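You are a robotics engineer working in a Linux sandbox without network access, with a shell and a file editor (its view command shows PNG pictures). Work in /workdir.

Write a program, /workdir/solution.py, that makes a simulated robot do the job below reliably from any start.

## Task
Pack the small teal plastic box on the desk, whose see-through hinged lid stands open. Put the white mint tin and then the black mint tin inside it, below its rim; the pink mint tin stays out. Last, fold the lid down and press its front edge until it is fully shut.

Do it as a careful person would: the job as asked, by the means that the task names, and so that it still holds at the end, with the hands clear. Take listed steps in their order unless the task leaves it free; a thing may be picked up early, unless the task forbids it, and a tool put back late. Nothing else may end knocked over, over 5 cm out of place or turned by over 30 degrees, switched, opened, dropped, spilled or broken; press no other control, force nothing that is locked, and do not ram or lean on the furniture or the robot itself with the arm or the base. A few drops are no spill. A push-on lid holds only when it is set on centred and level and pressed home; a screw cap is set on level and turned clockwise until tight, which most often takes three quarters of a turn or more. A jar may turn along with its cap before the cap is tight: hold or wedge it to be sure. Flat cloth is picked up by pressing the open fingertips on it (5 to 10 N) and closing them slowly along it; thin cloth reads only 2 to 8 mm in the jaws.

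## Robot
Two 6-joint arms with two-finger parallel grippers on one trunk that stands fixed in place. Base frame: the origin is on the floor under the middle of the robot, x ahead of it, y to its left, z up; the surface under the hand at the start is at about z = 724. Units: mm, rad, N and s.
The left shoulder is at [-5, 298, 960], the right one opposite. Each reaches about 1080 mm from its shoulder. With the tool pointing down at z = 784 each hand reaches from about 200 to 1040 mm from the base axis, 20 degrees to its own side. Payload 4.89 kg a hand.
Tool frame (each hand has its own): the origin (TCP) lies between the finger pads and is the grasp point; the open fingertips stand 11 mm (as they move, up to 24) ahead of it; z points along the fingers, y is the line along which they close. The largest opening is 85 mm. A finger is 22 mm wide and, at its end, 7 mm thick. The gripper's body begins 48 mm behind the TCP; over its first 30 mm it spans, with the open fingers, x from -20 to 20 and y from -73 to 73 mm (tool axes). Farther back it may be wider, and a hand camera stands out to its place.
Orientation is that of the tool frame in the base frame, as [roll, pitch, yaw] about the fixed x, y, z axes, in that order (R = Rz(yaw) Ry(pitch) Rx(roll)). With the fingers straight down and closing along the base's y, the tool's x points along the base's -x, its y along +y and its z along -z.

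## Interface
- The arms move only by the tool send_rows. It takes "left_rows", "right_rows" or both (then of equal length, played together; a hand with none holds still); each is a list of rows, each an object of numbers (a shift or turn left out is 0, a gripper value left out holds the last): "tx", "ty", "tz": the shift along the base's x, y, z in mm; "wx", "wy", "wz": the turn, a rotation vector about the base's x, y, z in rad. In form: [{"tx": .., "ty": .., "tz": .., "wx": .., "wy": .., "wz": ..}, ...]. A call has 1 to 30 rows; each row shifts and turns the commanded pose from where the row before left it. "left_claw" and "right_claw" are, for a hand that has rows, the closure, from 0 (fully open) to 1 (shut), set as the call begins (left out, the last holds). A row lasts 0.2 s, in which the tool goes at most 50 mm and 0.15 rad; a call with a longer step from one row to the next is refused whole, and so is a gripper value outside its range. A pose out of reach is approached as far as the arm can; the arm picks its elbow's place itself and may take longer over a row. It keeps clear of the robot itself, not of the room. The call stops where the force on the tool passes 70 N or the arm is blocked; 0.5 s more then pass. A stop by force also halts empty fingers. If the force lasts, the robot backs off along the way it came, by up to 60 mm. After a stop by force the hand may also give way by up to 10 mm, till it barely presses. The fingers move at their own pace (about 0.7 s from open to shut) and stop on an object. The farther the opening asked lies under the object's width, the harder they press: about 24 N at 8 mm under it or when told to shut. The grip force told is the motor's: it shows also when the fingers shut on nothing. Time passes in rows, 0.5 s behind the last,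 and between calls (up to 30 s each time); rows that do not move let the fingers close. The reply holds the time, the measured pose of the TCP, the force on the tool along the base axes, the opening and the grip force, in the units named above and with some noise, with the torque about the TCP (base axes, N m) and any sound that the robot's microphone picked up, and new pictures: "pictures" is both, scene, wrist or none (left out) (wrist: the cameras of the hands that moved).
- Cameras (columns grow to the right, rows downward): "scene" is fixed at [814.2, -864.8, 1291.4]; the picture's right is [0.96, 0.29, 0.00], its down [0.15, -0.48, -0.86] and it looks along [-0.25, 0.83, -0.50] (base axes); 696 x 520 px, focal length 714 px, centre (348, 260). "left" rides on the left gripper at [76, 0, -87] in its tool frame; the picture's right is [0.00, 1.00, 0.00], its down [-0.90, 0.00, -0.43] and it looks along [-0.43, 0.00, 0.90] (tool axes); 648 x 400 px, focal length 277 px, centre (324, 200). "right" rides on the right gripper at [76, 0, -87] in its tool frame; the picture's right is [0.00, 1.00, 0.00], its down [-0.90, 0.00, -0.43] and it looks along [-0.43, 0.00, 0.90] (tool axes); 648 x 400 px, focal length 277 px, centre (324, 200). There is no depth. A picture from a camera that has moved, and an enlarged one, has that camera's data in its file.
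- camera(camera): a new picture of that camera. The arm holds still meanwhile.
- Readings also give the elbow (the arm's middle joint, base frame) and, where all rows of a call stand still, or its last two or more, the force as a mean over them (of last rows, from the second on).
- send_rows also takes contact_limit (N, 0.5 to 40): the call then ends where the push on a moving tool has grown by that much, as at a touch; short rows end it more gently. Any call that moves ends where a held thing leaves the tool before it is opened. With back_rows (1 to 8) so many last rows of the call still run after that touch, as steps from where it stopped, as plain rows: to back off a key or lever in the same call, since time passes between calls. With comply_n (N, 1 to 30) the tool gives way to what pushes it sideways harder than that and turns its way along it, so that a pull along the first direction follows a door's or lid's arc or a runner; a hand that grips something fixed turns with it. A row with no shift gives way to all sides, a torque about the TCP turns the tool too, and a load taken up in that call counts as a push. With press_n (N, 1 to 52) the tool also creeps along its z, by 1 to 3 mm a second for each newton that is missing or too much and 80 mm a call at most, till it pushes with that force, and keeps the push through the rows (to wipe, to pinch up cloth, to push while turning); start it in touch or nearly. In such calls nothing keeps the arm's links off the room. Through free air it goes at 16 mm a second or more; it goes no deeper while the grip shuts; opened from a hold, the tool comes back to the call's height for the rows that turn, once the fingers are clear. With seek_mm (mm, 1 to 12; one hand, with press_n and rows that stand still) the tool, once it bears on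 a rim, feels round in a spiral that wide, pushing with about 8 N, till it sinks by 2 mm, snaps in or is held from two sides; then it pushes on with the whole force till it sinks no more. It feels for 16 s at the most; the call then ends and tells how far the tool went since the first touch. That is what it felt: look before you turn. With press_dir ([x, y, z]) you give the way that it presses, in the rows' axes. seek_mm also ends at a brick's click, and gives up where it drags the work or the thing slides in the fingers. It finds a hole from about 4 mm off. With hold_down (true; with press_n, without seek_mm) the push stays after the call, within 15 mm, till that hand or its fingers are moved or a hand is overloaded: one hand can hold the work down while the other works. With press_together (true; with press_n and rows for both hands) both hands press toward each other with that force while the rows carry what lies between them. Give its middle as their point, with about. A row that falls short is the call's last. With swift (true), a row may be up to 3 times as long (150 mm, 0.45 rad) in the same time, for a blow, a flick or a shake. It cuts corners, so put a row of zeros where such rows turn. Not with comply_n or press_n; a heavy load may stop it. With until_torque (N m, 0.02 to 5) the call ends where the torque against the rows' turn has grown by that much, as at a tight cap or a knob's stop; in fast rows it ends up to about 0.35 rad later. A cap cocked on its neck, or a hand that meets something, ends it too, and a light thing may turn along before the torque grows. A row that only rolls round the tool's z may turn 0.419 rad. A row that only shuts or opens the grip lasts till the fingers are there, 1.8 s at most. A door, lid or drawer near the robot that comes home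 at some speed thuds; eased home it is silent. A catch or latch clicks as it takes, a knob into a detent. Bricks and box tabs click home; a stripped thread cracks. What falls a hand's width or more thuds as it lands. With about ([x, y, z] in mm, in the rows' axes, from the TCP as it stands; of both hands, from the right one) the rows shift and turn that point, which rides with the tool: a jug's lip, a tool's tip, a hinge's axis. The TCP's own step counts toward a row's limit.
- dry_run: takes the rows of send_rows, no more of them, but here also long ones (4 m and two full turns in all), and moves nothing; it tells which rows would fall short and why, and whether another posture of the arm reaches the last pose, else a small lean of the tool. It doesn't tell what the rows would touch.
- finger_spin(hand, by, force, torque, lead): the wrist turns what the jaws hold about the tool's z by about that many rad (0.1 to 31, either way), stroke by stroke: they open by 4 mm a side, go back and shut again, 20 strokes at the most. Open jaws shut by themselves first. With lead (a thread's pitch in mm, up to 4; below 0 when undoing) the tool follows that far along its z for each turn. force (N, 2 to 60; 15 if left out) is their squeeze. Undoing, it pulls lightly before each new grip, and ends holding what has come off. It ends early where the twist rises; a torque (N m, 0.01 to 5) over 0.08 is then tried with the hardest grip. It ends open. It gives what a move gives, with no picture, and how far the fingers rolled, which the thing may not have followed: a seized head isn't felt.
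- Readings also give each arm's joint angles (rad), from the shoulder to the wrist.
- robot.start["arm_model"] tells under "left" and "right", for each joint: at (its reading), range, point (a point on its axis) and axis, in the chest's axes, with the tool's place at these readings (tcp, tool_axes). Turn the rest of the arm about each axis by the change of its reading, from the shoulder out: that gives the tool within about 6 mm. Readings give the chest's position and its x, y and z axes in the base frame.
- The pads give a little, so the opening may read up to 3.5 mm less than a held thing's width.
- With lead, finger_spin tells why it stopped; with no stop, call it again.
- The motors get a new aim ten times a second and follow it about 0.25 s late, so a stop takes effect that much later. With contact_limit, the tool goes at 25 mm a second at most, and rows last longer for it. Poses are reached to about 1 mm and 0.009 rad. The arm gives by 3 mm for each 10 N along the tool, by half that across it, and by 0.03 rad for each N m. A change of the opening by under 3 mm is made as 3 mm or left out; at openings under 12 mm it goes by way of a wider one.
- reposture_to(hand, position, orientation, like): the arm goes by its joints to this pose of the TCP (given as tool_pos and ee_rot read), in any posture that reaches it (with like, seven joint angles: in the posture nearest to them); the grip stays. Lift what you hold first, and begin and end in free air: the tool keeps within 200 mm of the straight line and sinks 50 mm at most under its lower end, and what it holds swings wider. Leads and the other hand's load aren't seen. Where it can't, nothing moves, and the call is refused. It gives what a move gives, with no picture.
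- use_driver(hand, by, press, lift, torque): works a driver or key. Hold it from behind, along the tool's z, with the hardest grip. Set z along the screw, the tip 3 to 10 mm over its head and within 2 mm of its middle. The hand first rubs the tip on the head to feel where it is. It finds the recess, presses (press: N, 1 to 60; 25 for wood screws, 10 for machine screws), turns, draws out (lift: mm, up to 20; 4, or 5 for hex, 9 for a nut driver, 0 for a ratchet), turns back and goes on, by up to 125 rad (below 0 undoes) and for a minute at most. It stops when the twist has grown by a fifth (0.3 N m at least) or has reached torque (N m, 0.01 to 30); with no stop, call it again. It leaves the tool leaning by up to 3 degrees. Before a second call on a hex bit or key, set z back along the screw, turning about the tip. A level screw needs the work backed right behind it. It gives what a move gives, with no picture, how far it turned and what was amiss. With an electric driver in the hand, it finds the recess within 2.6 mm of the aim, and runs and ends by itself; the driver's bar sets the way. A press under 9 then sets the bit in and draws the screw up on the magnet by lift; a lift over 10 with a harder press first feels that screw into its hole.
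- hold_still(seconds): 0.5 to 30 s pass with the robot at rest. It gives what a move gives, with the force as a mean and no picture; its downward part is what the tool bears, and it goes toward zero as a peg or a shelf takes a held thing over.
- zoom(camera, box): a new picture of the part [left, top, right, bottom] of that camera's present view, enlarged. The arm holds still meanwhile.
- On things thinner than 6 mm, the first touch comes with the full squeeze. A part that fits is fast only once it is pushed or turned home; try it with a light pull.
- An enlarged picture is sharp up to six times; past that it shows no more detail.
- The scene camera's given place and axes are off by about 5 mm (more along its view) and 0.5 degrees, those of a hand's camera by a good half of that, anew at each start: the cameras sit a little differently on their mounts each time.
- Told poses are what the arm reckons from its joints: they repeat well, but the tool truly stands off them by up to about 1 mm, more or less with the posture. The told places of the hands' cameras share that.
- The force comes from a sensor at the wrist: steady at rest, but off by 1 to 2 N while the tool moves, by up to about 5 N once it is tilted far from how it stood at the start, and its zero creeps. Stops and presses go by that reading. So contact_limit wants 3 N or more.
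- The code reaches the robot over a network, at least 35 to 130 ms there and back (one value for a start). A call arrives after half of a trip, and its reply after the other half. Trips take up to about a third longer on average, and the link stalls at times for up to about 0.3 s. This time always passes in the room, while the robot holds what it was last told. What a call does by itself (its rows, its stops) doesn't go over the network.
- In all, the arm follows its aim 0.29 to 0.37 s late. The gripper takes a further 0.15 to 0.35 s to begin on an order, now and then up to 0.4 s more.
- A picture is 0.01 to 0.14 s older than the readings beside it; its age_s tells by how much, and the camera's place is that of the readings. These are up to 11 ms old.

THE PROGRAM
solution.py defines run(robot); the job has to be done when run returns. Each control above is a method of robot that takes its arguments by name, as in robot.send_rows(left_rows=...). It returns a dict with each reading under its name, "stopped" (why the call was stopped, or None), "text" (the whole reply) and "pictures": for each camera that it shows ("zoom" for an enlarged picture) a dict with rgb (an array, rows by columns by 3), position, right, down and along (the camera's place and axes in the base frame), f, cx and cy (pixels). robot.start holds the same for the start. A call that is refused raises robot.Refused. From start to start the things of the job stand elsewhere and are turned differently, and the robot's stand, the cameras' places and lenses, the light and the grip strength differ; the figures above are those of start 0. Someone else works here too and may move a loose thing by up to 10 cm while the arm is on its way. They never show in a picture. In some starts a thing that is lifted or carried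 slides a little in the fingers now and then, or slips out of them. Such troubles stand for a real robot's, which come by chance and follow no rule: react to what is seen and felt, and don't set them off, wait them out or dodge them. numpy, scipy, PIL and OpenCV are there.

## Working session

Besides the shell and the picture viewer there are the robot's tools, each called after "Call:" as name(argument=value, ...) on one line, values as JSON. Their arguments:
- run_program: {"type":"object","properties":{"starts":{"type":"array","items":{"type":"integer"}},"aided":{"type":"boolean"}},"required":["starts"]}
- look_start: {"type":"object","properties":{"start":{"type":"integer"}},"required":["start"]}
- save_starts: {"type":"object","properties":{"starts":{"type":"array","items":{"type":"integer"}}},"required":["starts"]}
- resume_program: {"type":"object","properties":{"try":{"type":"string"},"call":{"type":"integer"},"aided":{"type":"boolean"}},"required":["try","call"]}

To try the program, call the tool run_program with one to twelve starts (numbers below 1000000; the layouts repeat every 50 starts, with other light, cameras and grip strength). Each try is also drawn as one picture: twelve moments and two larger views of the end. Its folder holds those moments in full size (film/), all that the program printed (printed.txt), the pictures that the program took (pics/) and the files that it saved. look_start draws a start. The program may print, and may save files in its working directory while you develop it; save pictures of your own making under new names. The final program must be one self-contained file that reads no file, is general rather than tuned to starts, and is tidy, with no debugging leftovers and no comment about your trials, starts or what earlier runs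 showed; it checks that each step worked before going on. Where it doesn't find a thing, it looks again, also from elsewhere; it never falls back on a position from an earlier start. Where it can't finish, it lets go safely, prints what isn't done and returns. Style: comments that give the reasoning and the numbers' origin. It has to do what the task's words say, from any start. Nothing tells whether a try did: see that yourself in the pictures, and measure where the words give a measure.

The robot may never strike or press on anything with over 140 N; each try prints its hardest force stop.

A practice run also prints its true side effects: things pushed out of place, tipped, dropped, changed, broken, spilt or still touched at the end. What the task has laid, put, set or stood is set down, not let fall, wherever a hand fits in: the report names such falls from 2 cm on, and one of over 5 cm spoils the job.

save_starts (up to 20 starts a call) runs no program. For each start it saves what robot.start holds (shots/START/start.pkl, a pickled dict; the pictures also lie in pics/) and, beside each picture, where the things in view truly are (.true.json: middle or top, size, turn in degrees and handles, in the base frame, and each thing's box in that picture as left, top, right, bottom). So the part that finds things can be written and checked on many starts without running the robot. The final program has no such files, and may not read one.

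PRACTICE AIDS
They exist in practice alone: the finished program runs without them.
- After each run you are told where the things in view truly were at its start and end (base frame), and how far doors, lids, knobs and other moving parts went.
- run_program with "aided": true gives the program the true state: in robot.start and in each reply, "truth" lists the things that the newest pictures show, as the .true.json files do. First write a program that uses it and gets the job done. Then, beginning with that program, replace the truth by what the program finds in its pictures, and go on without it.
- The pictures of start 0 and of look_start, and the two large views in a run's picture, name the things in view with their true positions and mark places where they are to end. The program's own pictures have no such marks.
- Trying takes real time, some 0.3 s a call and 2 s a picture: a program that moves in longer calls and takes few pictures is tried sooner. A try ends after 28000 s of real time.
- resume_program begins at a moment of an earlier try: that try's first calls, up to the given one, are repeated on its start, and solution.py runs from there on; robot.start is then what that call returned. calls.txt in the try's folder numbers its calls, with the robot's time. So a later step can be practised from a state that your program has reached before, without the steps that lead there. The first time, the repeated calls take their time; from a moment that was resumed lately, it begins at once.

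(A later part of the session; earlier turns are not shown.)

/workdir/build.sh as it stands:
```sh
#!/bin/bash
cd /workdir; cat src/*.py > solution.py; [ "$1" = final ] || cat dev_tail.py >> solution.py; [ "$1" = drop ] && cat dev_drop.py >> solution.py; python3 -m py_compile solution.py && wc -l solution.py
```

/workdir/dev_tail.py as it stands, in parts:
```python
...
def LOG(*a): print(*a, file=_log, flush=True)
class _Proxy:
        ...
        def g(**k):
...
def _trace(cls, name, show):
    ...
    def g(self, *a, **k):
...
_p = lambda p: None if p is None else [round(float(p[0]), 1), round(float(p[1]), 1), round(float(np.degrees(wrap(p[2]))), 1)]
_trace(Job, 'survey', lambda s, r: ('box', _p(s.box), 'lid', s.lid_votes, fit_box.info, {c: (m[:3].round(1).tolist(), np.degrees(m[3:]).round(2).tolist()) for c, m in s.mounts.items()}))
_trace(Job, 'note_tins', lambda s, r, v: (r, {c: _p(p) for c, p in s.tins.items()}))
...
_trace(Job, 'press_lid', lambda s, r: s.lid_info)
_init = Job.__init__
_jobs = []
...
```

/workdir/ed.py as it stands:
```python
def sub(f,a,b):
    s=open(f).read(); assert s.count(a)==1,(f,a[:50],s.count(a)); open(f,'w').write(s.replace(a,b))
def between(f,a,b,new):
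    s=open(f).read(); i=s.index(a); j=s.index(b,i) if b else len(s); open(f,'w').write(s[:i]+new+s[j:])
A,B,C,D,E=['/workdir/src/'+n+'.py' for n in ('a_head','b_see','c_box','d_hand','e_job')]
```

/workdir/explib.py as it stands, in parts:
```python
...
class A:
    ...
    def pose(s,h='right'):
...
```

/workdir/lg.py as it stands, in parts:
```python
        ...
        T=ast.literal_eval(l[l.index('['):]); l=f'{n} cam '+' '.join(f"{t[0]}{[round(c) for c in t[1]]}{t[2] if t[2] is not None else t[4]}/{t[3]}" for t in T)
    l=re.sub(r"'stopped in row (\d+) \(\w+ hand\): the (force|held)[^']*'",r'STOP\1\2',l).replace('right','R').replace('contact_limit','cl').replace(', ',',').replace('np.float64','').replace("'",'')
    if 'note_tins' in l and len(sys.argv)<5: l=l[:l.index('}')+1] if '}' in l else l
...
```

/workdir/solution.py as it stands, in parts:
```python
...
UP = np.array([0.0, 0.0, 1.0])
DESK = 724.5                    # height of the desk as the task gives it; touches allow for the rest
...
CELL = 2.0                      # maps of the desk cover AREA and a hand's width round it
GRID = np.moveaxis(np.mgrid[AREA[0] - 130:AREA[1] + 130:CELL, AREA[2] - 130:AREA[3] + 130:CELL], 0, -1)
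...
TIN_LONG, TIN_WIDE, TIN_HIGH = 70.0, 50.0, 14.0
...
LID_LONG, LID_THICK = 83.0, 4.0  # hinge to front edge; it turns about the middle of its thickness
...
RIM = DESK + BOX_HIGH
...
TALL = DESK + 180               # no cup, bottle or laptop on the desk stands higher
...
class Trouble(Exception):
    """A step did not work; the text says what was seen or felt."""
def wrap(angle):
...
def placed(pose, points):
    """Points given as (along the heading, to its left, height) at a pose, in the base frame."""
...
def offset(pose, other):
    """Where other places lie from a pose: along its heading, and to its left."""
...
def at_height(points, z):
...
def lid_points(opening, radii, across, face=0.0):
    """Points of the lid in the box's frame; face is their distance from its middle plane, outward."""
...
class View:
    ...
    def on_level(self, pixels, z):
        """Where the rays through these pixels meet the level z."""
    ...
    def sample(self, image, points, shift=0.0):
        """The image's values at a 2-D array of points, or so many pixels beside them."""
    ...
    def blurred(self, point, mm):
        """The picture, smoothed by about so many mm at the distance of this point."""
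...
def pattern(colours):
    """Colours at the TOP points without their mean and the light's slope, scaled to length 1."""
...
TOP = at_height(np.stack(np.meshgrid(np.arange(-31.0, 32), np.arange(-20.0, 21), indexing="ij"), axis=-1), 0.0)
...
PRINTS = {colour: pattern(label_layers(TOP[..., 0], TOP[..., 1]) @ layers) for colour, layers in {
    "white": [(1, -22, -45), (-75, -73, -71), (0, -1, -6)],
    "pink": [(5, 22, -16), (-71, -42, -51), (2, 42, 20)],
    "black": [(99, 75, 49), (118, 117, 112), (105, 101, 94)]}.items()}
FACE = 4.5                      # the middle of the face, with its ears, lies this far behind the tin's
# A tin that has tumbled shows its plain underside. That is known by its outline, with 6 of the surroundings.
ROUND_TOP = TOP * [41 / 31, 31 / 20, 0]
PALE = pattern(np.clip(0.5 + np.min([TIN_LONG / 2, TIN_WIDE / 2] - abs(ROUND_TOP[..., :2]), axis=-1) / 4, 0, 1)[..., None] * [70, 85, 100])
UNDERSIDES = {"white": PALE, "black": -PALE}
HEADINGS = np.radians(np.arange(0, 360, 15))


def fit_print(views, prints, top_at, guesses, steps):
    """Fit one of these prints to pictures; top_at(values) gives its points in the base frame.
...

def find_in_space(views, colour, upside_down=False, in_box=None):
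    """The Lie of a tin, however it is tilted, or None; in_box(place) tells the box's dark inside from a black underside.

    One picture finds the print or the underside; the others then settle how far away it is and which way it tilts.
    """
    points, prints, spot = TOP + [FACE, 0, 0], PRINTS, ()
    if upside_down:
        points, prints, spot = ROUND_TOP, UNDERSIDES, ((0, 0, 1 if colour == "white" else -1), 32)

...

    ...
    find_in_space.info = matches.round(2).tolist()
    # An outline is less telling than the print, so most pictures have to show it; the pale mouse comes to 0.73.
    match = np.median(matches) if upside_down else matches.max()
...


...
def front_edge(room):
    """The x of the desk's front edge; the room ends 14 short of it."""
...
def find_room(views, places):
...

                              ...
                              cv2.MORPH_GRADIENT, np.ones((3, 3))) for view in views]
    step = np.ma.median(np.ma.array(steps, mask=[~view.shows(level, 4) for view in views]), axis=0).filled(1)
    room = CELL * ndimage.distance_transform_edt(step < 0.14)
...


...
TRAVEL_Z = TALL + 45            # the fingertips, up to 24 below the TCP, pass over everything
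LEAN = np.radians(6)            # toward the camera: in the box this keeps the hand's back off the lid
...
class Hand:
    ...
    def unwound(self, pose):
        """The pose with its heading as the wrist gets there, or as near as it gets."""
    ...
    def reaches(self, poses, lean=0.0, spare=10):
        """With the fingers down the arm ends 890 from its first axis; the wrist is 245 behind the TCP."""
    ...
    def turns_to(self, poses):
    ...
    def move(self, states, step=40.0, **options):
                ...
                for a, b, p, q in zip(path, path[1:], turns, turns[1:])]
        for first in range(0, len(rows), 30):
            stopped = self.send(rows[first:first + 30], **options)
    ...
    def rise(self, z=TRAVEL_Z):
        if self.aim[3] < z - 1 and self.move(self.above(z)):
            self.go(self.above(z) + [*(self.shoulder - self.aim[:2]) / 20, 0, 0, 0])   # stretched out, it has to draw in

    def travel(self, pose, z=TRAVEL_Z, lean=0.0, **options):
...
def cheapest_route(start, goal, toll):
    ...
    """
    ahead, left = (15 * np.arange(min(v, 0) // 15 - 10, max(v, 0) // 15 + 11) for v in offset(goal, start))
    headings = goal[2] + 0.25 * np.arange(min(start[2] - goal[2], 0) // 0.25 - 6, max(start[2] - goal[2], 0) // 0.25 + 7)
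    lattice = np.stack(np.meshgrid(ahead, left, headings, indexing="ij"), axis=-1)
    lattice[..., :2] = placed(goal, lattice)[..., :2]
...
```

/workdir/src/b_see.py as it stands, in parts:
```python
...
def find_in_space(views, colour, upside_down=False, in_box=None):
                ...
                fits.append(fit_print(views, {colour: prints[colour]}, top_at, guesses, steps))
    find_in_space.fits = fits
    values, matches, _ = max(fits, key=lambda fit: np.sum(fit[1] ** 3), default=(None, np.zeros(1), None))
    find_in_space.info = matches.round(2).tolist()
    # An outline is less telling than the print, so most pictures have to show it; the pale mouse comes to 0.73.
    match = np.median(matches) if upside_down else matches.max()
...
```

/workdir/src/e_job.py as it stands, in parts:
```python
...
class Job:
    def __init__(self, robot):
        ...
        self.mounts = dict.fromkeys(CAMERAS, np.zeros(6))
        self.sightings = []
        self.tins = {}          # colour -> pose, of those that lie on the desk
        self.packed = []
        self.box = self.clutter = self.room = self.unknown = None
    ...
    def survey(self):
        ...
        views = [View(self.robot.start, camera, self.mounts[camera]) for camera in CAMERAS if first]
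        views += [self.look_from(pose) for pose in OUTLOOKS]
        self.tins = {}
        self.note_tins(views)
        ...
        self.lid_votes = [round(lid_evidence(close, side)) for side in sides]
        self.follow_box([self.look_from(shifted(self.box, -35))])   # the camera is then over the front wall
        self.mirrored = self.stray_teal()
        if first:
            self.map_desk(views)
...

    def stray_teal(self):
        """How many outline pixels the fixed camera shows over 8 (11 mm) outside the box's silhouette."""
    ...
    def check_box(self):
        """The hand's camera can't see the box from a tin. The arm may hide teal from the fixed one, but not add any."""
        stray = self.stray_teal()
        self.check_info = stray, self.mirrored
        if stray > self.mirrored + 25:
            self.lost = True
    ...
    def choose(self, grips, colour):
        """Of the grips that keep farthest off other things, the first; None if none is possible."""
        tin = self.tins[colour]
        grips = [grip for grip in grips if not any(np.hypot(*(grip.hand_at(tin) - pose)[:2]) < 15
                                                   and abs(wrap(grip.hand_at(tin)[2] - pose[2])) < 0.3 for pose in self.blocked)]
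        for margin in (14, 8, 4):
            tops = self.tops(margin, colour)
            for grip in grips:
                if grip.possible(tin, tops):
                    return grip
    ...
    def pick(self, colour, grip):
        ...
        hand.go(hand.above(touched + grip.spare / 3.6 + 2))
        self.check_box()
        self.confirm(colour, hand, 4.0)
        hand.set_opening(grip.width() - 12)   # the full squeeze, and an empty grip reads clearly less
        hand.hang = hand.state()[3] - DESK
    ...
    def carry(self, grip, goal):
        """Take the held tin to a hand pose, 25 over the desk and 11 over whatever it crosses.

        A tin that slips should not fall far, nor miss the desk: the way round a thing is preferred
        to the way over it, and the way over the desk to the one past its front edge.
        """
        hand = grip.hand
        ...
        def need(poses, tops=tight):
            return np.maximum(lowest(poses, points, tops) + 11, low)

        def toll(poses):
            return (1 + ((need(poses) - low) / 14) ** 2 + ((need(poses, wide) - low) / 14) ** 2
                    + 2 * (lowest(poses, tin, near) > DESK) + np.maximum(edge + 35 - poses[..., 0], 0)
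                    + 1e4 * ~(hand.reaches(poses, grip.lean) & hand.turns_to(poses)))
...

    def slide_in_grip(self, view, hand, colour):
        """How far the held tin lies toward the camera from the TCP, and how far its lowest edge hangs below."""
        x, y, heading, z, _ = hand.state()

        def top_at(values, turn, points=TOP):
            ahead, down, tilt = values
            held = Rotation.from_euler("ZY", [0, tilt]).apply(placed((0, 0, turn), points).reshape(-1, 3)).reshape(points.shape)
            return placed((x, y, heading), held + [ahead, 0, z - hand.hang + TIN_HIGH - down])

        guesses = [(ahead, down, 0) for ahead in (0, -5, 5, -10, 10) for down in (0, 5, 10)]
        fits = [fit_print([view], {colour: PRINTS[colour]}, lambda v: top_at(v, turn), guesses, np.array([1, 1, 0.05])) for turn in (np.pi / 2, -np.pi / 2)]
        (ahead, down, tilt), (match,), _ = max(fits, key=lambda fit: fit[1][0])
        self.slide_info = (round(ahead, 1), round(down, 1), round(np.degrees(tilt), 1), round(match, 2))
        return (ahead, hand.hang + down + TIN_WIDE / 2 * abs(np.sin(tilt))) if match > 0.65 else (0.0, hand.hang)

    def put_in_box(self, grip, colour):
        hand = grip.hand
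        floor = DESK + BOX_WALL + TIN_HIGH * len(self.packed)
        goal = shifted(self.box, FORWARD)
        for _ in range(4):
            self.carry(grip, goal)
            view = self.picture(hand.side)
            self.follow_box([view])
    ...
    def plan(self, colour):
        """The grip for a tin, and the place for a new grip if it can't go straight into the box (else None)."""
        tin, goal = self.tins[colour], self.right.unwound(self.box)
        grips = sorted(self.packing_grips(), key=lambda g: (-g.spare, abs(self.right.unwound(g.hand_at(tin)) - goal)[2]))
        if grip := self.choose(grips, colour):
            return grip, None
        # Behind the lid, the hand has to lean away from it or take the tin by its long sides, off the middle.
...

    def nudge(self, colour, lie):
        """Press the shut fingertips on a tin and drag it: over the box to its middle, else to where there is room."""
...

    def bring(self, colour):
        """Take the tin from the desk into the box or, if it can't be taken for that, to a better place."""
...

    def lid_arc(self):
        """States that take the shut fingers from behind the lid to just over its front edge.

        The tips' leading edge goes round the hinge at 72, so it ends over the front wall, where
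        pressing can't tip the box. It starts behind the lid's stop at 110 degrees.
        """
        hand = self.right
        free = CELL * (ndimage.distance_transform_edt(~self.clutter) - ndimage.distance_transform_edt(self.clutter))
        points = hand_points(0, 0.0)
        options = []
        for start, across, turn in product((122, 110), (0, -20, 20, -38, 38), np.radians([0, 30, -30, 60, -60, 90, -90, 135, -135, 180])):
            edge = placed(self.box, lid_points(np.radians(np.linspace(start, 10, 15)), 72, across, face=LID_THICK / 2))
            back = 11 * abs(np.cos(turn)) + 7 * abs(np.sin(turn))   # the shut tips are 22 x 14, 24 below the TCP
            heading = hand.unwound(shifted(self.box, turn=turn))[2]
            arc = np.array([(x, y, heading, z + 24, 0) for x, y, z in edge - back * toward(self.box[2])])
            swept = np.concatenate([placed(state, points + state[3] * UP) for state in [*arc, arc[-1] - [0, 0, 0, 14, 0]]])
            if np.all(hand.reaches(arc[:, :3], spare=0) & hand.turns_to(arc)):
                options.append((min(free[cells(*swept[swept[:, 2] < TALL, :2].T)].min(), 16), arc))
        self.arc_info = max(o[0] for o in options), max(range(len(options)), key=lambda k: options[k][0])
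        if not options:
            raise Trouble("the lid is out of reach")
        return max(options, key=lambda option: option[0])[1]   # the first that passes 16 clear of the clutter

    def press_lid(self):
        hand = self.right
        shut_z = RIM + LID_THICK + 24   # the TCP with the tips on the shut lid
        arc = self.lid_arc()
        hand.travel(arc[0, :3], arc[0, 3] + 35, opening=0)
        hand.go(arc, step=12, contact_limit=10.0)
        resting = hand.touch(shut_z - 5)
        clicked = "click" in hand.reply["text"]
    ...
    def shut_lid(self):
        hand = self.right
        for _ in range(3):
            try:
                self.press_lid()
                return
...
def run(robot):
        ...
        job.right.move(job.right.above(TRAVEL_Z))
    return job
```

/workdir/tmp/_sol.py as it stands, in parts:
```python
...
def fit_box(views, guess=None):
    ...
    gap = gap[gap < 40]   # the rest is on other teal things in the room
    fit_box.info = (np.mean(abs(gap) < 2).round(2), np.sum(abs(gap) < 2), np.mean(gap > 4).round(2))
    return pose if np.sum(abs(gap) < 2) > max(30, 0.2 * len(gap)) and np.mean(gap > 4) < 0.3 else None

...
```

```bash
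cd /workdir && ls runs/015_start5; grep -l -i "fell\|fall" runs/*/*.txt | head; grep -h "slide_in_grip" runs/0{09,10,11,12,13,14,15}*/log.txt | awk '{gsub(/[\[\],]/,""); if ($6>0.65 && ($4>3 || $5>5 || $5<-5)) print $3,$4,$5,$6}' | sort -k2 -n; grep -h "slide_in_grip" runs/0{09,10,11,12,13,14,15}*/log.txt | wc -l; python3 lg.py 015_start24 55 85 | cut -c1-170
```

```text
calls.txt
film
film.png
log.txt
pics
printed.txt
rec.pkl
solution.py
runs/005_start0/printed.txt
runs/009_start3/log.txt
runs/009_start3/printed.txt
runs/009_start31/log.txt
runs/009_start31/printed.txt
runs/010_start31/log.txt
runs/010_start31/printed.txt
-2.9 3.1 -0.2 0.74
-3.6 3.1 1.1 0.77
-2.9 3.2 4.2 0.76
-2.7 3.3 2.6 0.82
-3.3 3.3 4.6 0.68
-4.1 3.3 1.2 0.84
-1.6 3.4 0.4 0.87
-2.0 3.5 0.6 0.9
-2.5 3.5 -1.3 0.66
-2.2 3.6 0.8 0.7
-3.2 3.8 3.4 0.83
-4.0 3.8 2.2 0.84
-2.5 4.0 -0.1 0.72
-2.8 4.0 1.3 0.94
-2.4 4.2 0.2 0.73
-2.7 4.2 1.0 0.76
-5.2 4.2 2.2 0.71
-4.8 4.3 1.0 0.75
-3.2 4.5 0.6 0.75
-3.2 4.5 1.1 0.74
-3.2 4.5 1.2 0.76
-2.8 4.6 1.1 0.75
-2.9 4.6 0.7 0.74
-2.7 4.7 0.2 0.73
-2.7 4.7 0.6 0.74
-2.9 4.7 0.9 0.73
-3.2 4.7 1.2 0.75
-3.5 4.8 0.9 0.75
-2.6 4.9 2.0 0.7
-3.6 4.9 1.2 0.75
-2.6 5.0 0.6 0.73
-3.1 5.0 0.9 0.73
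-3.5 5.0 1.0 0.75
-3.0 5.1 0.5 0.73
-3.2 5.1 0.9 0.73
-3.4 5.1 1.0 0.74
-4.0 5.1 1.3 0.76
-5.0 5.1 4.7 0.69
-3.2 5.2 0.2 0.73
-3.5 5.2 1.0 0.75
-3.5 5.3 1.0 0.75
-4.3 5.3 1.2 0.75
-4.5 5.3 0.6 0.7
-3.7 5.4 1.1 0.74
-4.3 5.4 0.8 0.75
-4.3 5.5 1.6 0.76
-5.2 5.5 4.1 0.81
-3.8 5.7 1.5 0.75
-4.2 5.7 1.2 0.75
-4.6 5.7 1.6 0.75
-2.5 5.8 2.8 0.72
-3.4 5.8 1.2 0.74
-3.7 5.9 1.4 0.75
-0.4 6.0 3.0 0.96
-4.1 6.2 1.3 0.75
-1.5 6.3 1.4 0.93
-2.4 6.4 2.2 0.81
-4.3 6.5 1.6 0.75
-1.2 6.6 3.7 0.92
-0.4 6.9 1.0 0.95
-1.9 7.1 5.5 0.95
-2.8 7.3 2.3 0.77
-1.7 7.5 1.1 0.73
-6.0 7.5 2.1 0.77
-4.3 7.6 5.4 0.85
-1.6 8.7 2.8 0.77
-3.2 9.4 2.4 0.94
-1.2 9.9 8.5 0.7
-1.5 10.5 5.5 0.92
-3.4 11.0 4.9 0.83
-3.4 11.4 5.0 0.86
-2.9 12.8 9.6 0.81
-2.9 13.4 -0.2 0.95
99
55 R 5 {R_claw: 0.0} t 102.1 [806.8,-277.7,949.7] [-3.138,0.004,1.569] F [0.1,0.8,-0.4] w 85.3 0.0 j6 1.585
56 cam tin[737,-251,736]-125.0/0 box[734,-254,745]145.0/0 tin[675,-52,732]-163.0/0 lid[708,-291,808]100.0/None
57 R 4 {R_claw: 0.0} t 103.7 [665.8,-277.7,949.8] [3.131,-0.002,1.569] F [0.2,0.0,-0.2] w 85.3 0.1 j6 1.587
58 cam tin[737,-251,736]-125.0/0 box[734,-254,745]145.0/0 tin[675,-52,732]-163.0/0 lid[708,-291,808]100.0/None tin[820,50,732]-160.0/0
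59 R 25 {R_claw: 0.0} t 109.5 [666.7,-225.1,949.6] [3.14,-0.005,-1.572] F [0.4,-0.5,-0.2] w 85.3 0.1 j6 -1.468
60 cam tin[737,-251,736]-125.0/0 box[734,-254,745]145.0/0 tin[675,-52,732]-163.0/0 lid[708,-291,808]100.0/None tin[820,50,732]-160.0/0
61 R 4 {R_claw: 0.0} t 111.0 [806.3,-225.1,949.7] [3.141,0.004,-1.572] F [0.3,0.5,-0.4] w 85.3 0.1 j6 -1.489
62 cam tin[737,-251,736]-125.0/0 box[734,-254,745]145.0/0 tin[675,-52,732]-163.0/0 lid[708,-291,808]100.0/None tin[820,50,732]-160.0/0
  == follow_box ([734.2,-254.0,55.3],[0.91,382.0,0.0])
  == note_tins ({black,pink}
  == examine (white,True,False,([736.5,-250.6,734.7],[4.0,0.0],1,[0.82,0.85,0.83,0.82]))
  == choose (black,(R,-1.57,0.0,11.0,0.1))
63 R 14 {R_claw: 0.05} t 117.2 [675.5,-52.5,825.2] [-3.138,0.104,-2.831] F [0.6,0.0,0.0] w 81.3 0.0 j6 0.042
64 cam tin[737,-251,736]-125.0/0 box[734,-254,745]145.0/0 tin[675,-52,732]-163.0/0 lid[708,-291,808]100.0/None tin[820,50,732]-160.0/0
  == note_tins ({black,pink}
  == confirm ok
65 R 1 {} t 119.0 [675.7,-52.6,804.6] [-3.138,0.105,-2.84] F [-0.4,-0.2,0.3] w 81.3 0.1 j6 0.051
66 R 19 {cl: 4.0} t 122.8 [675.5,-52.4,752.5] [-3.14,0.105,-2.84] F [0.0,0.0,0.9] w 81.3 0.2 j6 0.049 [STOP16force]
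67 R 5 {} t 124.5 [675.3,-52.4,950.0] [3.14,0.101,-2.839] F [0.2,-0.1,0.1] w 81.3 0.1 j6 0.049
68 R 15 {R_claw: 0.0} t 128.2 [746.3,-78.2,949.8] [-3.14,0.003,1.569] F [0.1,-0.8,-0.4] w 85.3 0.0 j6 1.861
69 cam tin[737,-251,736]-125.0/0 box[734,-254,745]145.0/0 tin[656,17,732]-163.0/0 lid[708,-291,808]100.0/None tin[820,50,732]-160.0/0
70 R 4 {R_claw: 0.0} t 129.8 [605.3,-78.4,949.2] [3.14,0.004,1.57] F [0.6,-0.2,0.1] w 85.3 0.1 j6 1.925
71 cam tin[737,-251,736]-125.0/0 box[734,-254,745]145.0/0 tin[656,17,732]-163.0/0 lid[708,-291,808]100.0/None tin[820,50,732]-160.0/0
72 R 25 {R_claw: 0.0} t 135.5 [605.4,-25.6,949.5] [3.14,-0.002,-1.571] F [0.3,0.1,-0.1] w 85.3 0.0 j6 -1.145
73 cam tin[737,-251,736]-125.0/0 box[734,-254,745]145.0/0 tin[656,17,732]-163.0/0 lid[708,-291,808]100.0/None tin[820,50,732]-160.0/0
74 R 4 {R_claw: 0.0} t 137.1 [745.5,-25.7,949.3] [3.138,-0.002,-1.572] F [0.1,-0.4,-0.6] w 85.3 0.0 j6 -1.216
75 cam tin[737,-251,736]-125.0/0 box[734,-254,745]145.0/0 tin[656,17,732]-163.0/0 lid[708,-291,808]100.0/None tin[820,50,732]-160.0/0
  == note_tins ({black,pink}
  == examine (black,False,False,([656.0,17.3,730.6],[178.0,219.0],2,[0.97,0.96,0.97,0.97]))
  == choose (black,(R,-1.57,0.0,11.0,0.1))
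76 R 14 {R_claw: 0.05} t 143.6 [656.7,17.5,825.3] [-3.14,0.107,-2.843] F [1.1,-0.8,0.3] w 81.3 0.1 j6 0.157
77 cam tin[737,-251,736]-125.0/0 box[734,-254,745]145.0/0 tin[656,17,732]-163.0/0 lid[708,-291,808]100.0/None tin[820,50,732]-160.0/0
  == note_tins ({black,pink}
  == confirm ok
78 R 1 {} t 145.4 [656.6,17.3,804.1] [-3.14,0.105,-2.843] F [0.1,0.0,-0.1] w 81.3 0.2 j6 0.157
79 R 19 {cl: 4.0} t 149.8 [656.3,17.1,738.7] [-3.142,0.105,-2.843] F [0.4,-0.7,1.1] w 81.3 0.3 j6 0.155 [STOP19force]
80 R 1 {} t 150.7 [656.4,17.0,743.7] [-3.14,0.105,-2.843] F [0.4,0.0,0.1] w 81.3 0.1 j6 0.157
81 cam tin[737,-251,736]-125.0/0 box[734,-254,745]145.0/0 tin[656,17,732]-163.0/0 lid[708,-291,808]100.0/None tin[820,50,732]-160.0/0
  == check_box (np.int64(0),np.int64(0))
82 cam tin[737,-251,736]-125.0/0 box[734,-254,745]145.0/0 tin[656,17,732]-163.0/0 lid[708,-291,808]100.0/None tin[820,50,732]-160.0/0
  == note_tins ({black}
  == confirm ok
83 R 3 {R_claw: 0.32} t 153.3 [656.5,17.0,744.1] [-3.142,0.107,-2.843] F [0.4,0.1,0.4] w 70.0 41.5 j6 0.157
84 R 30 {} t 160.4 [770.7,-197.2,795.0] [3.138,0.103,0.97] F [0.2,-0.3,-0.7] w 70.0 41.8 j6 2.323
85 R 4 {} t 161.9 [736.7,-249.9,794.9] [3.138,0.105,0.97] F [0.2,0.3,-0.7] w 70.0 41.9 j6 2.255
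```

```bash
cd /workdir && cat > t30.py <<'EOF'
import glob,re,ast,sys,numpy as np
for f in sorted(glob.glob('runs/0*/log.txt')):
    last=None; between=[]
    for l in open(f):
        if ' camera [' in l:
            T=ast.literal_eval(l[l.index('['):]); b=[t for t in T if t[0]=='box']
            if b:
                p=np.array(b[0][1][:2])
                if last is not None and np.hypot(*(p-last))>12: print(f[5:-8],l.split()[0],last,p,round(np.hypot(*(p-last))),between)
                last=p; between=[]
        elif re.match(r'\d+ (right|left)',l):
            m=re.match(r'(\d+) (\w+) (\d+) .*? t [\d.]+ (\[.*?\]).* w ([\d.]+)',l); between.append((m[1],m[3],m[4],m[5]))
EOF
python3 t30.py | cut -c1-330
```

```text
009_start23 59 [ 816. -270.] [ 825. -278.] 12 [('57', '3', '[701.8, 84.5, 744.7]', '70.0'), ('58', '27', '[815.9, -274.7, 877.9]', '70.0')]
011_start37 49 [ 718. -330.] [ 695. -281.] 54 [('48', '30', '[762.8, -241.5, 824.7]', '81.2')]
014_start37 47 [ 718. -330.] [ 684. -373.] 55 [('40', '30', '[748.1, -293.0, 914.4]', '0.0'), ('41', '2', '[748.1, -292.5, 843.5]', '0.0'), ('42', '22', '[747.5, -292.9, 785.0]', '0.0'), ('43', '30', '[762.9, -234.7, 750.6]', '0.0'), ('44', '4', '[762.7, -232.9, 805.9]', '0.0'), ('45', '4', '[762.8, -233.5, 947.7]', '0.0'), ('46
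015_start5 54 [ 648. -202.] [ 629. -290.] 90 [('52', '3', '[748.7, -45.2, 743.6]', '70.0'), ('53', '23', '[644.8, -201.0, 794.4]', '70.0')]
015_start5 58 [ 629. -290.] [ 616. -350.] 61 [('55', '7', '[625.4, -287.8, 794.7]', '58.4'), ('56', '4', '[625.1, -288.1, 949.3]', '58.4'), ('57', '10', '[695.8, -313.7, 949.3]', '85.2')]
```

```bash
cd /workdir && grep -h "check_box" runs/*/log.txt | sed 's/np.int64//g' | sort | uniq -c | sort -k1 -n -r | head -30; grep -h "press_lid\|lid_arc" runs/01[2-5]*/log.txt | sed 's/np.float64//g' | cut -c1-80 | sort | uniq -c | sort -k1 -n -r | head -60 | awk '{$1=$1};1' | tr '\n' ';' | cut -c1-2500; grep -h cpu runs/015*/log.txt | tr '\n' ' '
```

```text
     81   == check_box ((0), (0))
      2   == check_box (449, (0), np.float64(1.2))
      1   == check_box (450, (0), np.float64(1.3))
      1   == check_box (448, (0), np.float64(1.4))
      1   == check_box (448, (0), np.float64(1.3))
      1   == check_box (447, (0), np.float64(1.5))
      1   == check_box (447, (0), np.float64(1.4))
      1   == check_box (446, (0), np.float64(1.4))
      1   == check_box (446, (0), np.float64(1.3))
      1   == check_box (394, (0), np.float64(1.7))
      1   == check_box (303, (0), np.float64(3.1))
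      1   == check_box (303, (0), np.float64(2.1))
      1   == check_box (269, (0), np.float64(1.9))
      1   == check_box (268, (0), np.float64(2.1))
      1   == check_box (268, (0), np.float64(2.0))
      1   == check_box (267, (0), np.float64(2.3))
      1   == check_box (236, (0), np.float64(1.0))
      1   == check_box (197, (0), np.float64(0.9))
      1   == check_box ((1), (0))
18 == lid_arc (16, 0);1 == press_lid ((796.8), (793.7), True, 26);1 == press_lid ((796.8), (793.2), True, 15);1 == press_lid ((796.4), (793.4), True, 15);1 == press_lid ((796.4), (793.3), True, 26);1 == press_lid ((796.3), (793.1), True, 15);1 == press_lid ((796.3), (793.0), True, 15);1 == press_lid ((796.2), (793.2), True, 26);1 == press_lid ((796.2), (792.8), True, 15);1 == press_lid ((796.1), (793.0), True, 15);1 == press_lid ((796.1), (792.9), True, 15);1 == press_lid ((796.0), (793.2), True, 15);1 == press_lid ((795.9), (792.9), True, 15);1 == press_lid ((795.9), (792.8), True, 15);1 == press_lid ((795.9), (792.7), True, 26);1 == press_lid ((795.9), (792.7), True, 15);1 == press_lid ((795.8), (792.8), True, 26);1 == press_lid ((795.5), (792.7), True, 26);1 == press_lid ((795.4), (792.7), True, 15);1 == press_lid ((795.3), (793.1), True, 15);1 == press_lid ((795.3), (792.5), True, 15);1 == press_lid ((795.0), (792.2), True, 15);1 == press_lid ((795.0), (792.1), True, 15);1 == press_lid ((794.4), (792.7), True, 15);1 == lid_arc (16, 8);1 == lid_arc (16, 3);1 == lid_arc (16, 2);1 == lid_arc ((8.0), 78);1 == lid_arc ((16.0), 0);
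cpu 9.791841423000001 cpu 9.44088703 cpu 12.981400334 cpu 10.416699322 cpu 18.960702825000002 cpu 13.516925692000001 cpu 14.08762655 cpu 10.219257197000001 cpu 9.823988183 cpu 11.75369672 cpu 17.684348599 cpu 16.434796847999998 
```

```bash
cd /workdir && python3 - <<'EOF'
from ed import *
# clearance for a tin that has slid
sub(E,'''        """Take the held tin to a hand pose, 25 over the desk and 11 over whatever it crosses.

        A tin that slips should not fall far, nor miss the desk: the way round a thing is preferred
        to the way over it, and the way over the desk to the one past its front edge.
        """''','''        """Take the held tin to a hand pose, 25 over the desk and 17 over whatever it crosses.

        The fingers overlap the tin by 11, so it can slide down that far and still be held; a tilt of
        12 degrees adds 5. Any lower, it could catch the light box and sweep it along unfelt.
        A tin that slips out should not fall far, nor miss the desk: the way round a thing is preferred
        to the way over it, and the way over the desk to the one past its front edge.
        """''')
sub(E,'lowest(poses, points, tops) + 11, low)','lowest(poses, points, tops) + 17, low)')
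# debug attributes
sub(B,'    find_in_space.fits = fits\n','')
sub(B,'    find_in_space.info = matches.round(2).tolist()\n','')
sub(C,'    fit_box.info = (np.mean(abs(gap) < 2).round(2), np.sum(abs(gap) < 2), np.mean(gap > 4).round(2))\n','')
import re
s=open(E).read()
s,n=re.subn(r'^ +self\.(lid_votes|check_info|examine_info|confirm_info|slide_info|nudge_info|arc_info|lid_info) = .*\n','',s,flags=re.M); print(n)
s=s.replace('\n    return job','')
open(E,'w').write(s.rstrip('\n')+'\n')
sub(E,'''        stray = self.stray_teal()
        if stray > self.mirrored + 25:
''','''        if self.stray_teal() > self.mirrored + 25:
''')
sub(E,'''        self.follow_box([self.look_from(shifted(self.box, -35))])   # the camera is then over the front wall
        self.mirrored = self.stray_teal()
''','''        self.measure_box()
''')
sub(E,'''    def stray_teal(self):''','''    def measure_box(self):
        """Look straight down on the box: the camera, 76 beside the TCP, is then over the front wall."""
        self.follow_box([self.look_from(shifted(self.box, -35))])
        self.mirrored = self.stray_teal()

    def stray_teal(self):''')
sub(E,'''                self.follow_box([self.look_from(shifted(self.box, -35))])
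''','''                self.measure_box()
''')
sub(E,'''        hand.go(arc, step=12, contact_limit=10.0)
''','''        self.check_box()
        hand.go(arc, step=12, contact_limit=10.0)
''')
sub(E,'''        for _ in range(3):
            try:
                self.press_lid()''','''        for _ in range(4):
            try:
                self.press_lid()''')
sub(E,'''        views += [self.look_from(pose) for pose in OUTLOOKS]
''','''        aside = 30 * toward(2.4 * self.surveys) * (self.surveys > 0)   # each new survey looks from other places
        self.surveys += 1
        views += [self.look_from(pose + aside) for pose in OUTLOOKS]
''')
sub(E,'''        self.sightings = []
''','''        self.sightings = []
        self.surveys = 0
''')
EOF
cat src/*.py | awk 'length>120 {print NR": "length": "$0}'
```

```text
8
170: 139: PALE = pattern(np.clip(0.5 + np.min([TIN_LONG / 2, TIN_WIDE / 2] - abs(ROUND_TOP[..., :2]), axis=-1) / 4, 0, 1)[..., None] * [70, 85, 100])
252: 121:     """The Lie of a tin, however it is tilted, or None; in_box(place) tells the box's dark inside from a black underside.
264: 121:     tilts = [(0, 0)] + [np.radians(angle) * axis for angle in (-90, -70, -50, -25, 25, 50, 70, 90) for axis in np.eye(2)]
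280: 129:     normal *= np.sign(normal @ (views[np.argmax(matches)].position - top))   # the fit can't tell the print from its mirror image
338: 130:     teal = ndimage.binary_propagation(ndimage.binary_opening(teal > 0.2, iterations=3), mask=ndimage.binary_opening(teal > 0.085))
429: 128:     steps = [cv2.morphologyEx(np.log(view.sample(view.blurred(view.on_level(view.middle, DESK), 1.0), level).sum(axis=-1) + 10),
520: 126:         rows = [dict(zip(("tx", "ty", "tz", "wx", "wy", "wz"), map(float, [*(b - a)[[0, 1, 3]], *(q * p.inv()).as_rotvec()])))
540: 121:             self.go(self.above(z) + [*(self.shoulder - self.aim[:2]) / 20, 0, 0, 0])   # stretched out, it has to draw in
556: 121:         """Press down with 6 N and slide to a place, slowly: the press follows a sinking thing at about 6 mm a second."""
565: 125:             self.go((*self.unwound(np.array([self.shoulder[0] + 360, 1.07 * self.shoulder[1], np.pi])), TRAVEL_Z + 100, 0.0))
587: 126:     return tuple(np.clip(np.rint((v - GRID[0, 0, k]) / CELL).astype(int), 0, GRID.shape[k] - 1) for k, v in enumerate((x, y)))
604: 121:     headings = goal[2] + 0.25 * np.arange(min(start[2] - goal[2], 0) // 0.25 - 6, max(start[2] - goal[2], 0) // 0.25 + 7)
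659: 133:         return np.stack([tins[..., 0] + self.ahead * np.cos(heading), tins[..., 1] + self.ahead * np.sin(heading), heading], axis=-1)
716: 122:         """Look over the whole desk, and find the tins, the box, its lid and what stands in the way. Returns the views."""
791: 122:         views = [self.look_from(np.array([x + 70 * ahead, y - 26 * side, side * np.pi / 2]))   # cameras at 70, 50 from it
835: 129:                                                    and abs(wrap(grip.hand_at(tin)[2] - pose[2])) < 0.3 for pose in self.blocked)]
892: 126:         tight, wide = (np.maximum(self.tops(margin), self.unknown * (DESK + 45)) for margin in (4, 18))   # a mouse is 40 high
914: 128:             held = Rotation.from_euler("ZY", [0, tilt]).apply(placed((0, 0, turn), points).reshape(-1, 3)).reshape(points.shape)
918: 156:         fits = [fit_print([view], {colour: PRINTS[colour]}, lambda v: top_at(v, turn), guesses, np.array([1, 1, 0.05])) for turn in (np.pi / 2, -np.pi / 2)]
969: 121:         grips = sorted(self.packing_grips(), key=lambda g: (-g.spare, abs(self.right.unwound(g.hand_at(tin)) - goal)[2]))
983: 122:             # The tips press inside the walls, so that a tin on the rim tips inward. Farther back they would meet the lid.
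995: 126:                 return sum(free[cells(*(lie.middle + far * way)[:2])] for far in (30, 60, 80)) * (0.3 + abs(way @ lie.normal))
1006: 129:                 return height + stance[1] + abs(wrap(stance[0] - np.pi)) / 10 + 1000 * (not hand.reaches(poses, stance[1]).all())
1009: 128:         start, goal = (hand.unwound(at_height(place + 24 * np.sin(lean) * toward(heading), heading)) for place in (start, goal))
1076: 138:         for start, across, turn in product((122, 110), (0, -20, 20, -38, 38), np.radians([0, 30, -30, 60, -60, 90, -90, 135, -135, 180])):
1081: 123:             swept = np.concatenate([placed(state, points + state[3] * UP) for state in [*arc, arc[-1] - [0, 0, 0, 14, 0]]])
```

```bash
cd /workdir && python3 - <<'EOF'
from ed import *
between(B,'# A tin that has tumbled shows its plain underside.','UNDERSIDES =','''# A tin that has tumbled shows its plain underside. That is known by its outline, with 6 of the surroundings.
# The white one differs from the wood most in blue; the black one is the reverse.
ROUND_TOP = TOP * [41 / 31, 31 / 20, 0]
DEPTH_IN_OUTLINE = np.min([TIN_LONG / 2, TIN_WIDE / 2] - abs(ROUND_TOP[..., :2]), axis=-1, keepdims=True)
PALE = pattern(np.clip(0.5 + DEPTH_IN_OUTLINE / 4, 0, 1) * [70, 85, 100])
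''')
between(B,'def find_in_space(','    points, prints, spot =','''def find_in_space(views, colour, upside_down=False, in_box=None):
    """The Lie of a tin, however it is tilted, or None.

    One picture finds the print or the underside; the others then settle how far away it is and which way
    it tilts. in_box(place) is needed for the black underside, which the box's dark inside resembles.
    """
''')
sub(B,'''    tilts = [(0, 0)] + [np.radians(angle) * axis for angle in (-90, -70, -50, -25, 25, 50, 70, 90) for axis in np.eye(2)]
''','''    tilts = [(0, 0)] + [angle * axis for angle in np.radians([-90, -70, -50, -25, 25, 50, 70, 90]) for axis in np.eye(2)]
'''.replace('''    tilts = [(0, 0)] + [angle * axis for angle in np.radians([-90, -70, -50, -25, 25, 50, 70, 90]) for axis in np.eye(2)]
''','''    angles = np.radians([-90, -70, -50, -25, 25, 50, 70, 90])
    tilts = [(0, 0)] + [angle * axis for angle in angles for axis in np.eye(2)]
'''))
sub(B,'''    normal *= np.sign(normal @ (views[np.argmax(matches)].position - top))   # the fit can't tell the print from its mirror image
''','''    # The print is its own mirror image, so the fit can't tell which side is out: it is the one toward the camera.
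    normal *= np.sign(normal @ (views[np.argmax(matches)].position - top))
''')
sub(B,'so most pictures have to show it; the pale mouse comes to 0.73.','so most pictures have to show it; a pale mouse matches by 0.7.')
sub(C,'''    teal = ndimage.binary_propagation(ndimage.binary_opening(teal > 0.2, iterations=3), mask=ndimage.binary_opening(teal > 0.085))
''','''    teal = ndimage.binary_propagation(ndimage.binary_opening(teal > 0.2, iterations=3),
                                      mask=ndimage.binary_opening(teal > 0.085))
''')
between(C,'    steps = [cv2.morphologyEx(','    step = np.ma.median','''    flats = [view.sample(view.blurred(view.on_level(view.middle, DESK), 1.0), level).sum(axis=-1) for view in views]
    steps = [cv2.morphologyEx(np.log(flat + 10), cv2.MORPH_GRADIENT, np.ones((3, 3))) for flat in flats]
''')
between(D,'        rows = [dict(zip((','        for first in range(0, len(rows), 30):','''        shifts = np.diff(path, axis=0)[:, [0, 1, 3]]
        spins = [(after * before.inv()).as_rotvec() for before, after in zip(turns, turns[1:])]
        rows = [dict(zip(("tx", "ty", "tz", "wx", "wy", "wz"), row)) for row in np.hstack([shifts, spins]).tolist()]
''')
sub(D,'''        if self.aim[3] < z - 1 and self.move(self.above(z)):
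            self.go(self.above(z) + [*(self.shoulder - self.aim[:2]) / 20, 0, 0, 0])   # stretched out, it has to draw in
''','''        """Go straight up; an arm that is stretched out has to draw in a little for that."""
        if self.aim[3] < z - 1 and self.move(self.above(z)):
            self.go(self.above(z) + [*(self.shoulder - self.aim[:2]) / 20, 0, 0, 0])
''')
sub(D,'''"""Press down with 6 N and slide to a place, slowly: the press follows a sinking thing at about 6 mm a second."""''','''"""Press down with 6 N and slide to a place, slowly: the press follows a sinking thing at 6 mm a second."""''')
sub(D,'''            self.go((*self.unwound(np.array([self.shoulder[0] + 360, 1.07 * self.shoulder[1], np.pi])), TRAVEL_Z + 100, 0.0))
''','''            pose = self.unwound(np.array([self.shoulder[0] + 360, 1.07 * self.shoulder[1], np.pi]))
            self.go((*pose, TRAVEL_Z + 100, 0.0))
''')
sub(D,'''    return tuple(np.clip(np.rint((v - GRID[0, 0, k]) / CELL).astype(int), 0, GRID.shape[k] - 1) for k, v in enumerate((x, y)))
''','''    """The indices of places in a GRID map."""
    return tuple(np.clip(np.rint((v - GRID[0, 0, k]) / CELL).astype(int), 0, GRID.shape[k] - 1)
                 for k, v in enumerate((x, y)))
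''')
between(D,'    ahead, left = (15 * np.arange(','    lattice = np.stack(','''    def axis(value, step, beyond):
        """From the goal to the start's value, and so many steps past both."""
        return step * np.arange(min(value, 0) // step - beyond, max(value, 0) // step + beyond + 1)

    ahead, left = (axis(value, 15, 10) for value in offset(goal, start))
    headings = goal[2] + axis(start[2] - goal[2], 0.25, 6)
''')
sub(E,'''        return np.stack([tins[..., 0] + self.ahead * np.cos(heading), tins[..., 1] + self.ahead * np.sin(heading), heading], axis=-1)
''','''        x, y = tins[..., 0] + self.ahead * np.cos(heading), tins[..., 1] + self.ahead * np.sin(heading)
        return np.stack([x, y, heading], axis=-1)
''')
sub(E,'"""Look over the whole desk, and find the tins, the box, its lid and what stands in the way. Returns the views."""','"""Look over the whole desk for the tins, the box, its lid and what stands in the way. Returns the views."""')
sub(E,'''        views = [self.look_from(np.array([x + 70 * ahead, y - 26 * side, side * np.pi / 2]))   # cameras at 70, 50 from it
''','''        # The camera then stands at the corners of 140 x 100 round the place, and sees past the box's walls.
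        views = [self.look_from(np.array([x + 70 * ahead, y - 26 * side, side * np.pi / 2]))
''')
between(E,'        tin = self.tins[colour]\n        grips = [grip for grip in grips if not any(','        for margin in (14, 8, 4):','''        tin = self.tins[colour]

        def tried(pose):
            return any(np.hypot(*(pose - old)[:2]) < 15 and abs(wrap(pose[2] - old[2])) < 0.3 for old in self.blocked)

        grips = [grip for grip in grips if not tried(grip.hand_at(tin))]
''')
sub(E,'''        tight, wide = (np.maximum(self.tops(margin), self.unknown * (DESK + 45)) for margin in (4, 18))   # a mouse is 40 high
''','''        others = self.unknown * (DESK + 45)   # the highest of the low things is a mouse, at 40
        tight, wide = (np.maximum(self.tops(margin), others) for margin in (4, 18))
''')
sub(E,'''        def toll(poses):
            return (1 +''','''        def toll(poses):
            """Height costs, also where it is only nearly needed; so do near things and the desk's edge."""
            return (1 +''')
between(E,'    def slide_in_grip(','    def put_in_box(','''    def slide_in_grip(self, view, hand, colour):
        """How far the held tin lies toward the camera from the TCP, and how far its lowest edge hangs below."""
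        x, y, heading, z, _ = hand.state()
        guesses = [(ahead, down, 0) for ahead in (0, -5, 5, -10, 10) for down in (0, 5, 10)]

        def fit(turn):
            def top_at(values):
                ahead, down, tilt = values
                top = placed((0, 0, turn), TOP) @ Rotation.from_euler("y", tilt).as_matrix().T
                return placed((x, y, heading), top + [ahead, 0, z - hand.hang + TIN_HIGH - down])

            return fit_print([view], {colour: PRINTS[colour]}, top_at, guesses, np.array([1, 1, 0.05]))

        (ahead, down, tilt), (match,), _ = max(fit(np.pi / 2), fit(-np.pi / 2), key=lambda result: result[1][0])
        if match < 0.65:   # no print is seen, as on a tin that lies upside down
            return 0.0, hand.hang
        return ahead, hand.hang + down + TIN_WIDE / 2 * abs(np.sin(tilt))

''')
sub(E,'''        tin, goal = self.tins[colour], self.right.unwound(self.box)
        grips = sorted(self.packing_grips(), key=lambda g: (-g.spare, abs(self.right.unwound(g.hand_at(tin)) - goal)[2]))
        if grip := self.choose(grips, colour):
''','''        def turning(grip):
            return abs(self.right.unwound(grip.hand_at(self.tins[colour])) - self.right.unwound(self.box))[2]

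        grips = sorted(self.packing_grips(), key=lambda grip: (-grip.spare, turning(grip)))
        if grip := self.choose(grips, colour):
''')
between(E,'    def nudge(self, colour, lie):','    def bring(self, colour):','''    def way_into_box(self, lie):
        """Where to press on a tin that lies on the box's walls, and where to drag it: past the box's middle.

        The tips press inside the walls, so that a tin on the rim tips inward, and stay clear of the lid.
        """
        middle = offset(self.box, lie.middle)
        start = np.clip(middle, [FORWARD, -46], [27, 46])
        goal = np.maximum(start - 1.25 * middle, [-2, -30])
        return placed(self.box, [(*start, 0), (*goal, 0)])

    def way_to_room(self, lie, tops):
        """Where to press on a tin on the desk, and where to drag it: 60 toward free desk."""
        free = ndimage.distance_transform_edt((tops == 0) & ~self.unknown & (GRID[..., 0] > front_edge(self.room)))

        def worth(way):   # a tin on its edge only topples across its faces
            room = sum(free[cells(*(lie.middle + far * way)[:2])] for far in (30, 60, 80))
            return room * (0.3 + abs(way @ lie.normal))

        return np.array([lie.middle, lie.middle + 60 * max(map(toward, HEADINGS), key=worth)])

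    def nudge(self, colour, lie):
        """Press the shut fingertips on a tin that can't be gripped as it lies, and drag it."""
        def poses_for(tips, heading, lean):   # the shut tips reach 24 beyond the TCP
            return at_height(tips + 24 * np.sin(lean) * toward(heading), heading)

        if self.over_box(lie.middle) or lie.middle[2] > RIM:
            way, hand, heading, lean = self.way_into_box(lie), self.right, self.box[2], LEAN
        else:
            tops = self.tops(4, colour)
            way = self.way_to_room(lie, tops)
            hand = self.right if self.right.reaches(way).all() else self.left

            def clash(stance):
                """How high the hand has to stay to clear the rest; on a tie, upright and unturned is better."""
                heading, lean = stance
                poses = poses_for(np.linspace(*way, 5), heading, lean)
                height = max(lowest(poses, hand_points(0, lean), tops).max(), DESK + TIN_HIGH)
                return height + lean + abs(wrap(heading - np.pi)) / 10 + 1000 * (not hand.reaches(poses, lean).all())

            heading, lean = min(product(HEADINGS, np.radians([0, 15, 30])), key=clash)
        start, self.doubt = map(hand.unwound, poses_for(way, heading, lean))
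        hand.travel(start, lie.middle[2] + 72, lean, opening=0)   # the tips are then over its highest corner
        hand.touch(DESK + TIN_HIGH + 18)
        hand.drag(self.doubt)
        hand.move(hand.above(RIM + 45), step=15)

''')
between(E,'    def lid_arc(self):','    def press_lid(self):','''    def lid_arc(self):
        """States that take the shut fingers from behind the lid to just over its front edge.

        The tips' leading edge goes round the hinge at 72, so it ends over the front wall, where pressing
        can't tip the box. It starts behind the lid's stop, at 122 degrees, or at 110 if the room is tight.
        The hand turns, and works off the lid's middle, as far as the clutter makes that necessary.
        """
        hand = self.right
        free = CELL * (ndimage.distance_transform_edt(~self.clutter) - ndimage.distance_transform_edt(self.clutter))
        points = hand_points(0, 0.0)
        turns = np.radians([0, 30, -30, 60, -60, 90, -90, 135, -135, 180])
        options = []
        for start, across, turn in product((122, 110), (0, -20, 20, -38, 38), turns):
            edge = placed(self.box, lid_points(np.radians(np.linspace(start, 10, 15)), 72, across, face=LID_THICK / 2))
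            back = 11 * abs(np.cos(turn)) + 7 * abs(np.sin(turn))   # the shut tips are 22 x 14, 24 below the TCP
            heading = hand.unwound(shifted(self.box, turn=turn))[2]
            arc = np.array([(x, y, heading, z + 24, 0) for x, y, z in edge - back * toward(self.box[2])])
            pressed = arc[-1] - [0, 0, 0, 14, 0]   # the last 10 degrees
            swept = np.concatenate([placed(state, points + state[3] * UP) for state in [*arc, pressed]])
            if np.all(hand.reaches(arc[:, :3], spare=0) & hand.turns_to(arc)):
                options.append((min(free[cells(*swept[swept[:, 2] < TALL, :2].T)].min(), 16), arc))
        if not options:
            raise Trouble("the lid is out of reach")
        return max(options, key=lambda option: option[0])[1]   # the first that passes 16 clear of the clutter

''')
EOF
cat src/*.py | awk 'length>120 {print NR": "length": "$0}'; python3 - <<'EOF'
s=open('/workdir/dev_tail.py').read()
i=s.index("_trace(Job, 'survey'"); j=s.index('_init = Job.__init__')
s=s[:i]+'''_l = lambda v: np.round(np.asarray(v, float), 1).tolist()
_trace(Job, 'survey', lambda s, r: ('box', _p(s.box)))
_trace(Job, 'note_tins', lambda s, r, v: (r, {c: _p(p) for c, p in s.tins.items()}))
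_trace(Job, 'follow_box', lambda s, r, v: _p(s.box))
_trace(Job, 'choose', lambda s, r, g, c: (c, r and (r.hand.side, *np.round(r[1:], 2).tolist())))
_trace(Job, 'slide_in_grip', lambda s, r, *a: _l(r))
_trace(Job, 'examine', lambda s, r, c: (c, bool(r), s.tumbled))
_trace(Job, 'feels_packed', lambda s, r: r)
_trace(Job, 'way_into_box', lambda s, r, *a: _l(r))
_trace(Job, 'way_to_room', lambda s, r, *a: _l(r))
_trace(Job, 'stray_teal', lambda s, r: int(r))
_trace(Job, 'free_place', lambda s, r, *a: _p(r))
_trace(Job, 'press_lid', lambda s, r: 'ok')
_trace(Job, 'confirm', lambda s, r, *a: 'ok')
_fis = find_in_space
def find_in_space(views, colour, *a):
    r = _fis(views, colour, *a); LOG('  == lie', colour, bool(a), r and (_l(r.middle), round(np.degrees(np.arccos(r.normal[2]))))); return r
'''+s[j:]
open('/workdir/dev_tail.py','w').write(s)
EOF
./build.sh; python3 -m pyflakes solution.py 2>&1 | head; sed -n '/def press_lid/,$p' src/e_job.py
```

```text
1235 solution.py
python3.13: No module named pyflakes
    def press_lid(self):
        hand = self.right
        shut_z = RIM + LID_THICK + 24   # the TCP with the tips on the shut lid
        arc = self.lid_arc()
        hand.travel(arc[0, :3], arc[0, 3] + 35, opening=0)
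        self.check_box()
        hand.go(arc, step=12, contact_limit=10.0)
        resting = hand.touch(shut_z - 5)
        clicked = "click" in hand.reply["text"]
        if resting > shut_z + 8:   # on its catch alone it stands 3 open
            raise Trouble("the lid rests on something")
        for force in (15, 26, 38, 52):   # no harder than the catch needs
            hand.send([{}] * 6, press_n=force)
            clicked |= "click" in hand.reply["text"]
            if clicked:
                break
        hand.move(hand.above(shut_z + 20), step=10)   # the arm first springs back, so this ends short
        after = hand.touch(shut_z - 5)
        if abs(after - shut_z) > 2.5 or not (clicked or after < resting - 1.5):
            raise Trouble("the lid doesn't stay shut")

    def shut_lid(self):
        hand = self.right
        for _ in range(4):
            try:
                self.press_lid()
                return
            except (Trouble, self.robot.Refused) as trouble:
                print(f"Trying again: {trouble}")
            finally:
                hand.move(hand.above(TRAVEL_Z))
            with suppress(Trouble):   # a lid that is down hides most of the teal
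                self.measure_box()
        raise Trouble("the lid could not be shut")


def run(robot):
    job = Job(robot)
    try:
        for colour in ("white", "black"):
            job.pack(colour)
        job.shut_lid()
        print("Done: both tins are in the box and its lid is shut.")
    except (Trouble, robot.Refused) as trouble:
        print(f"Not done: {trouble}. In the box: {', '.join(job.packed) or 'no tin'}. The lid isn't shut.")
        job.right.move(job.right.above(TRAVEL_Z))
```

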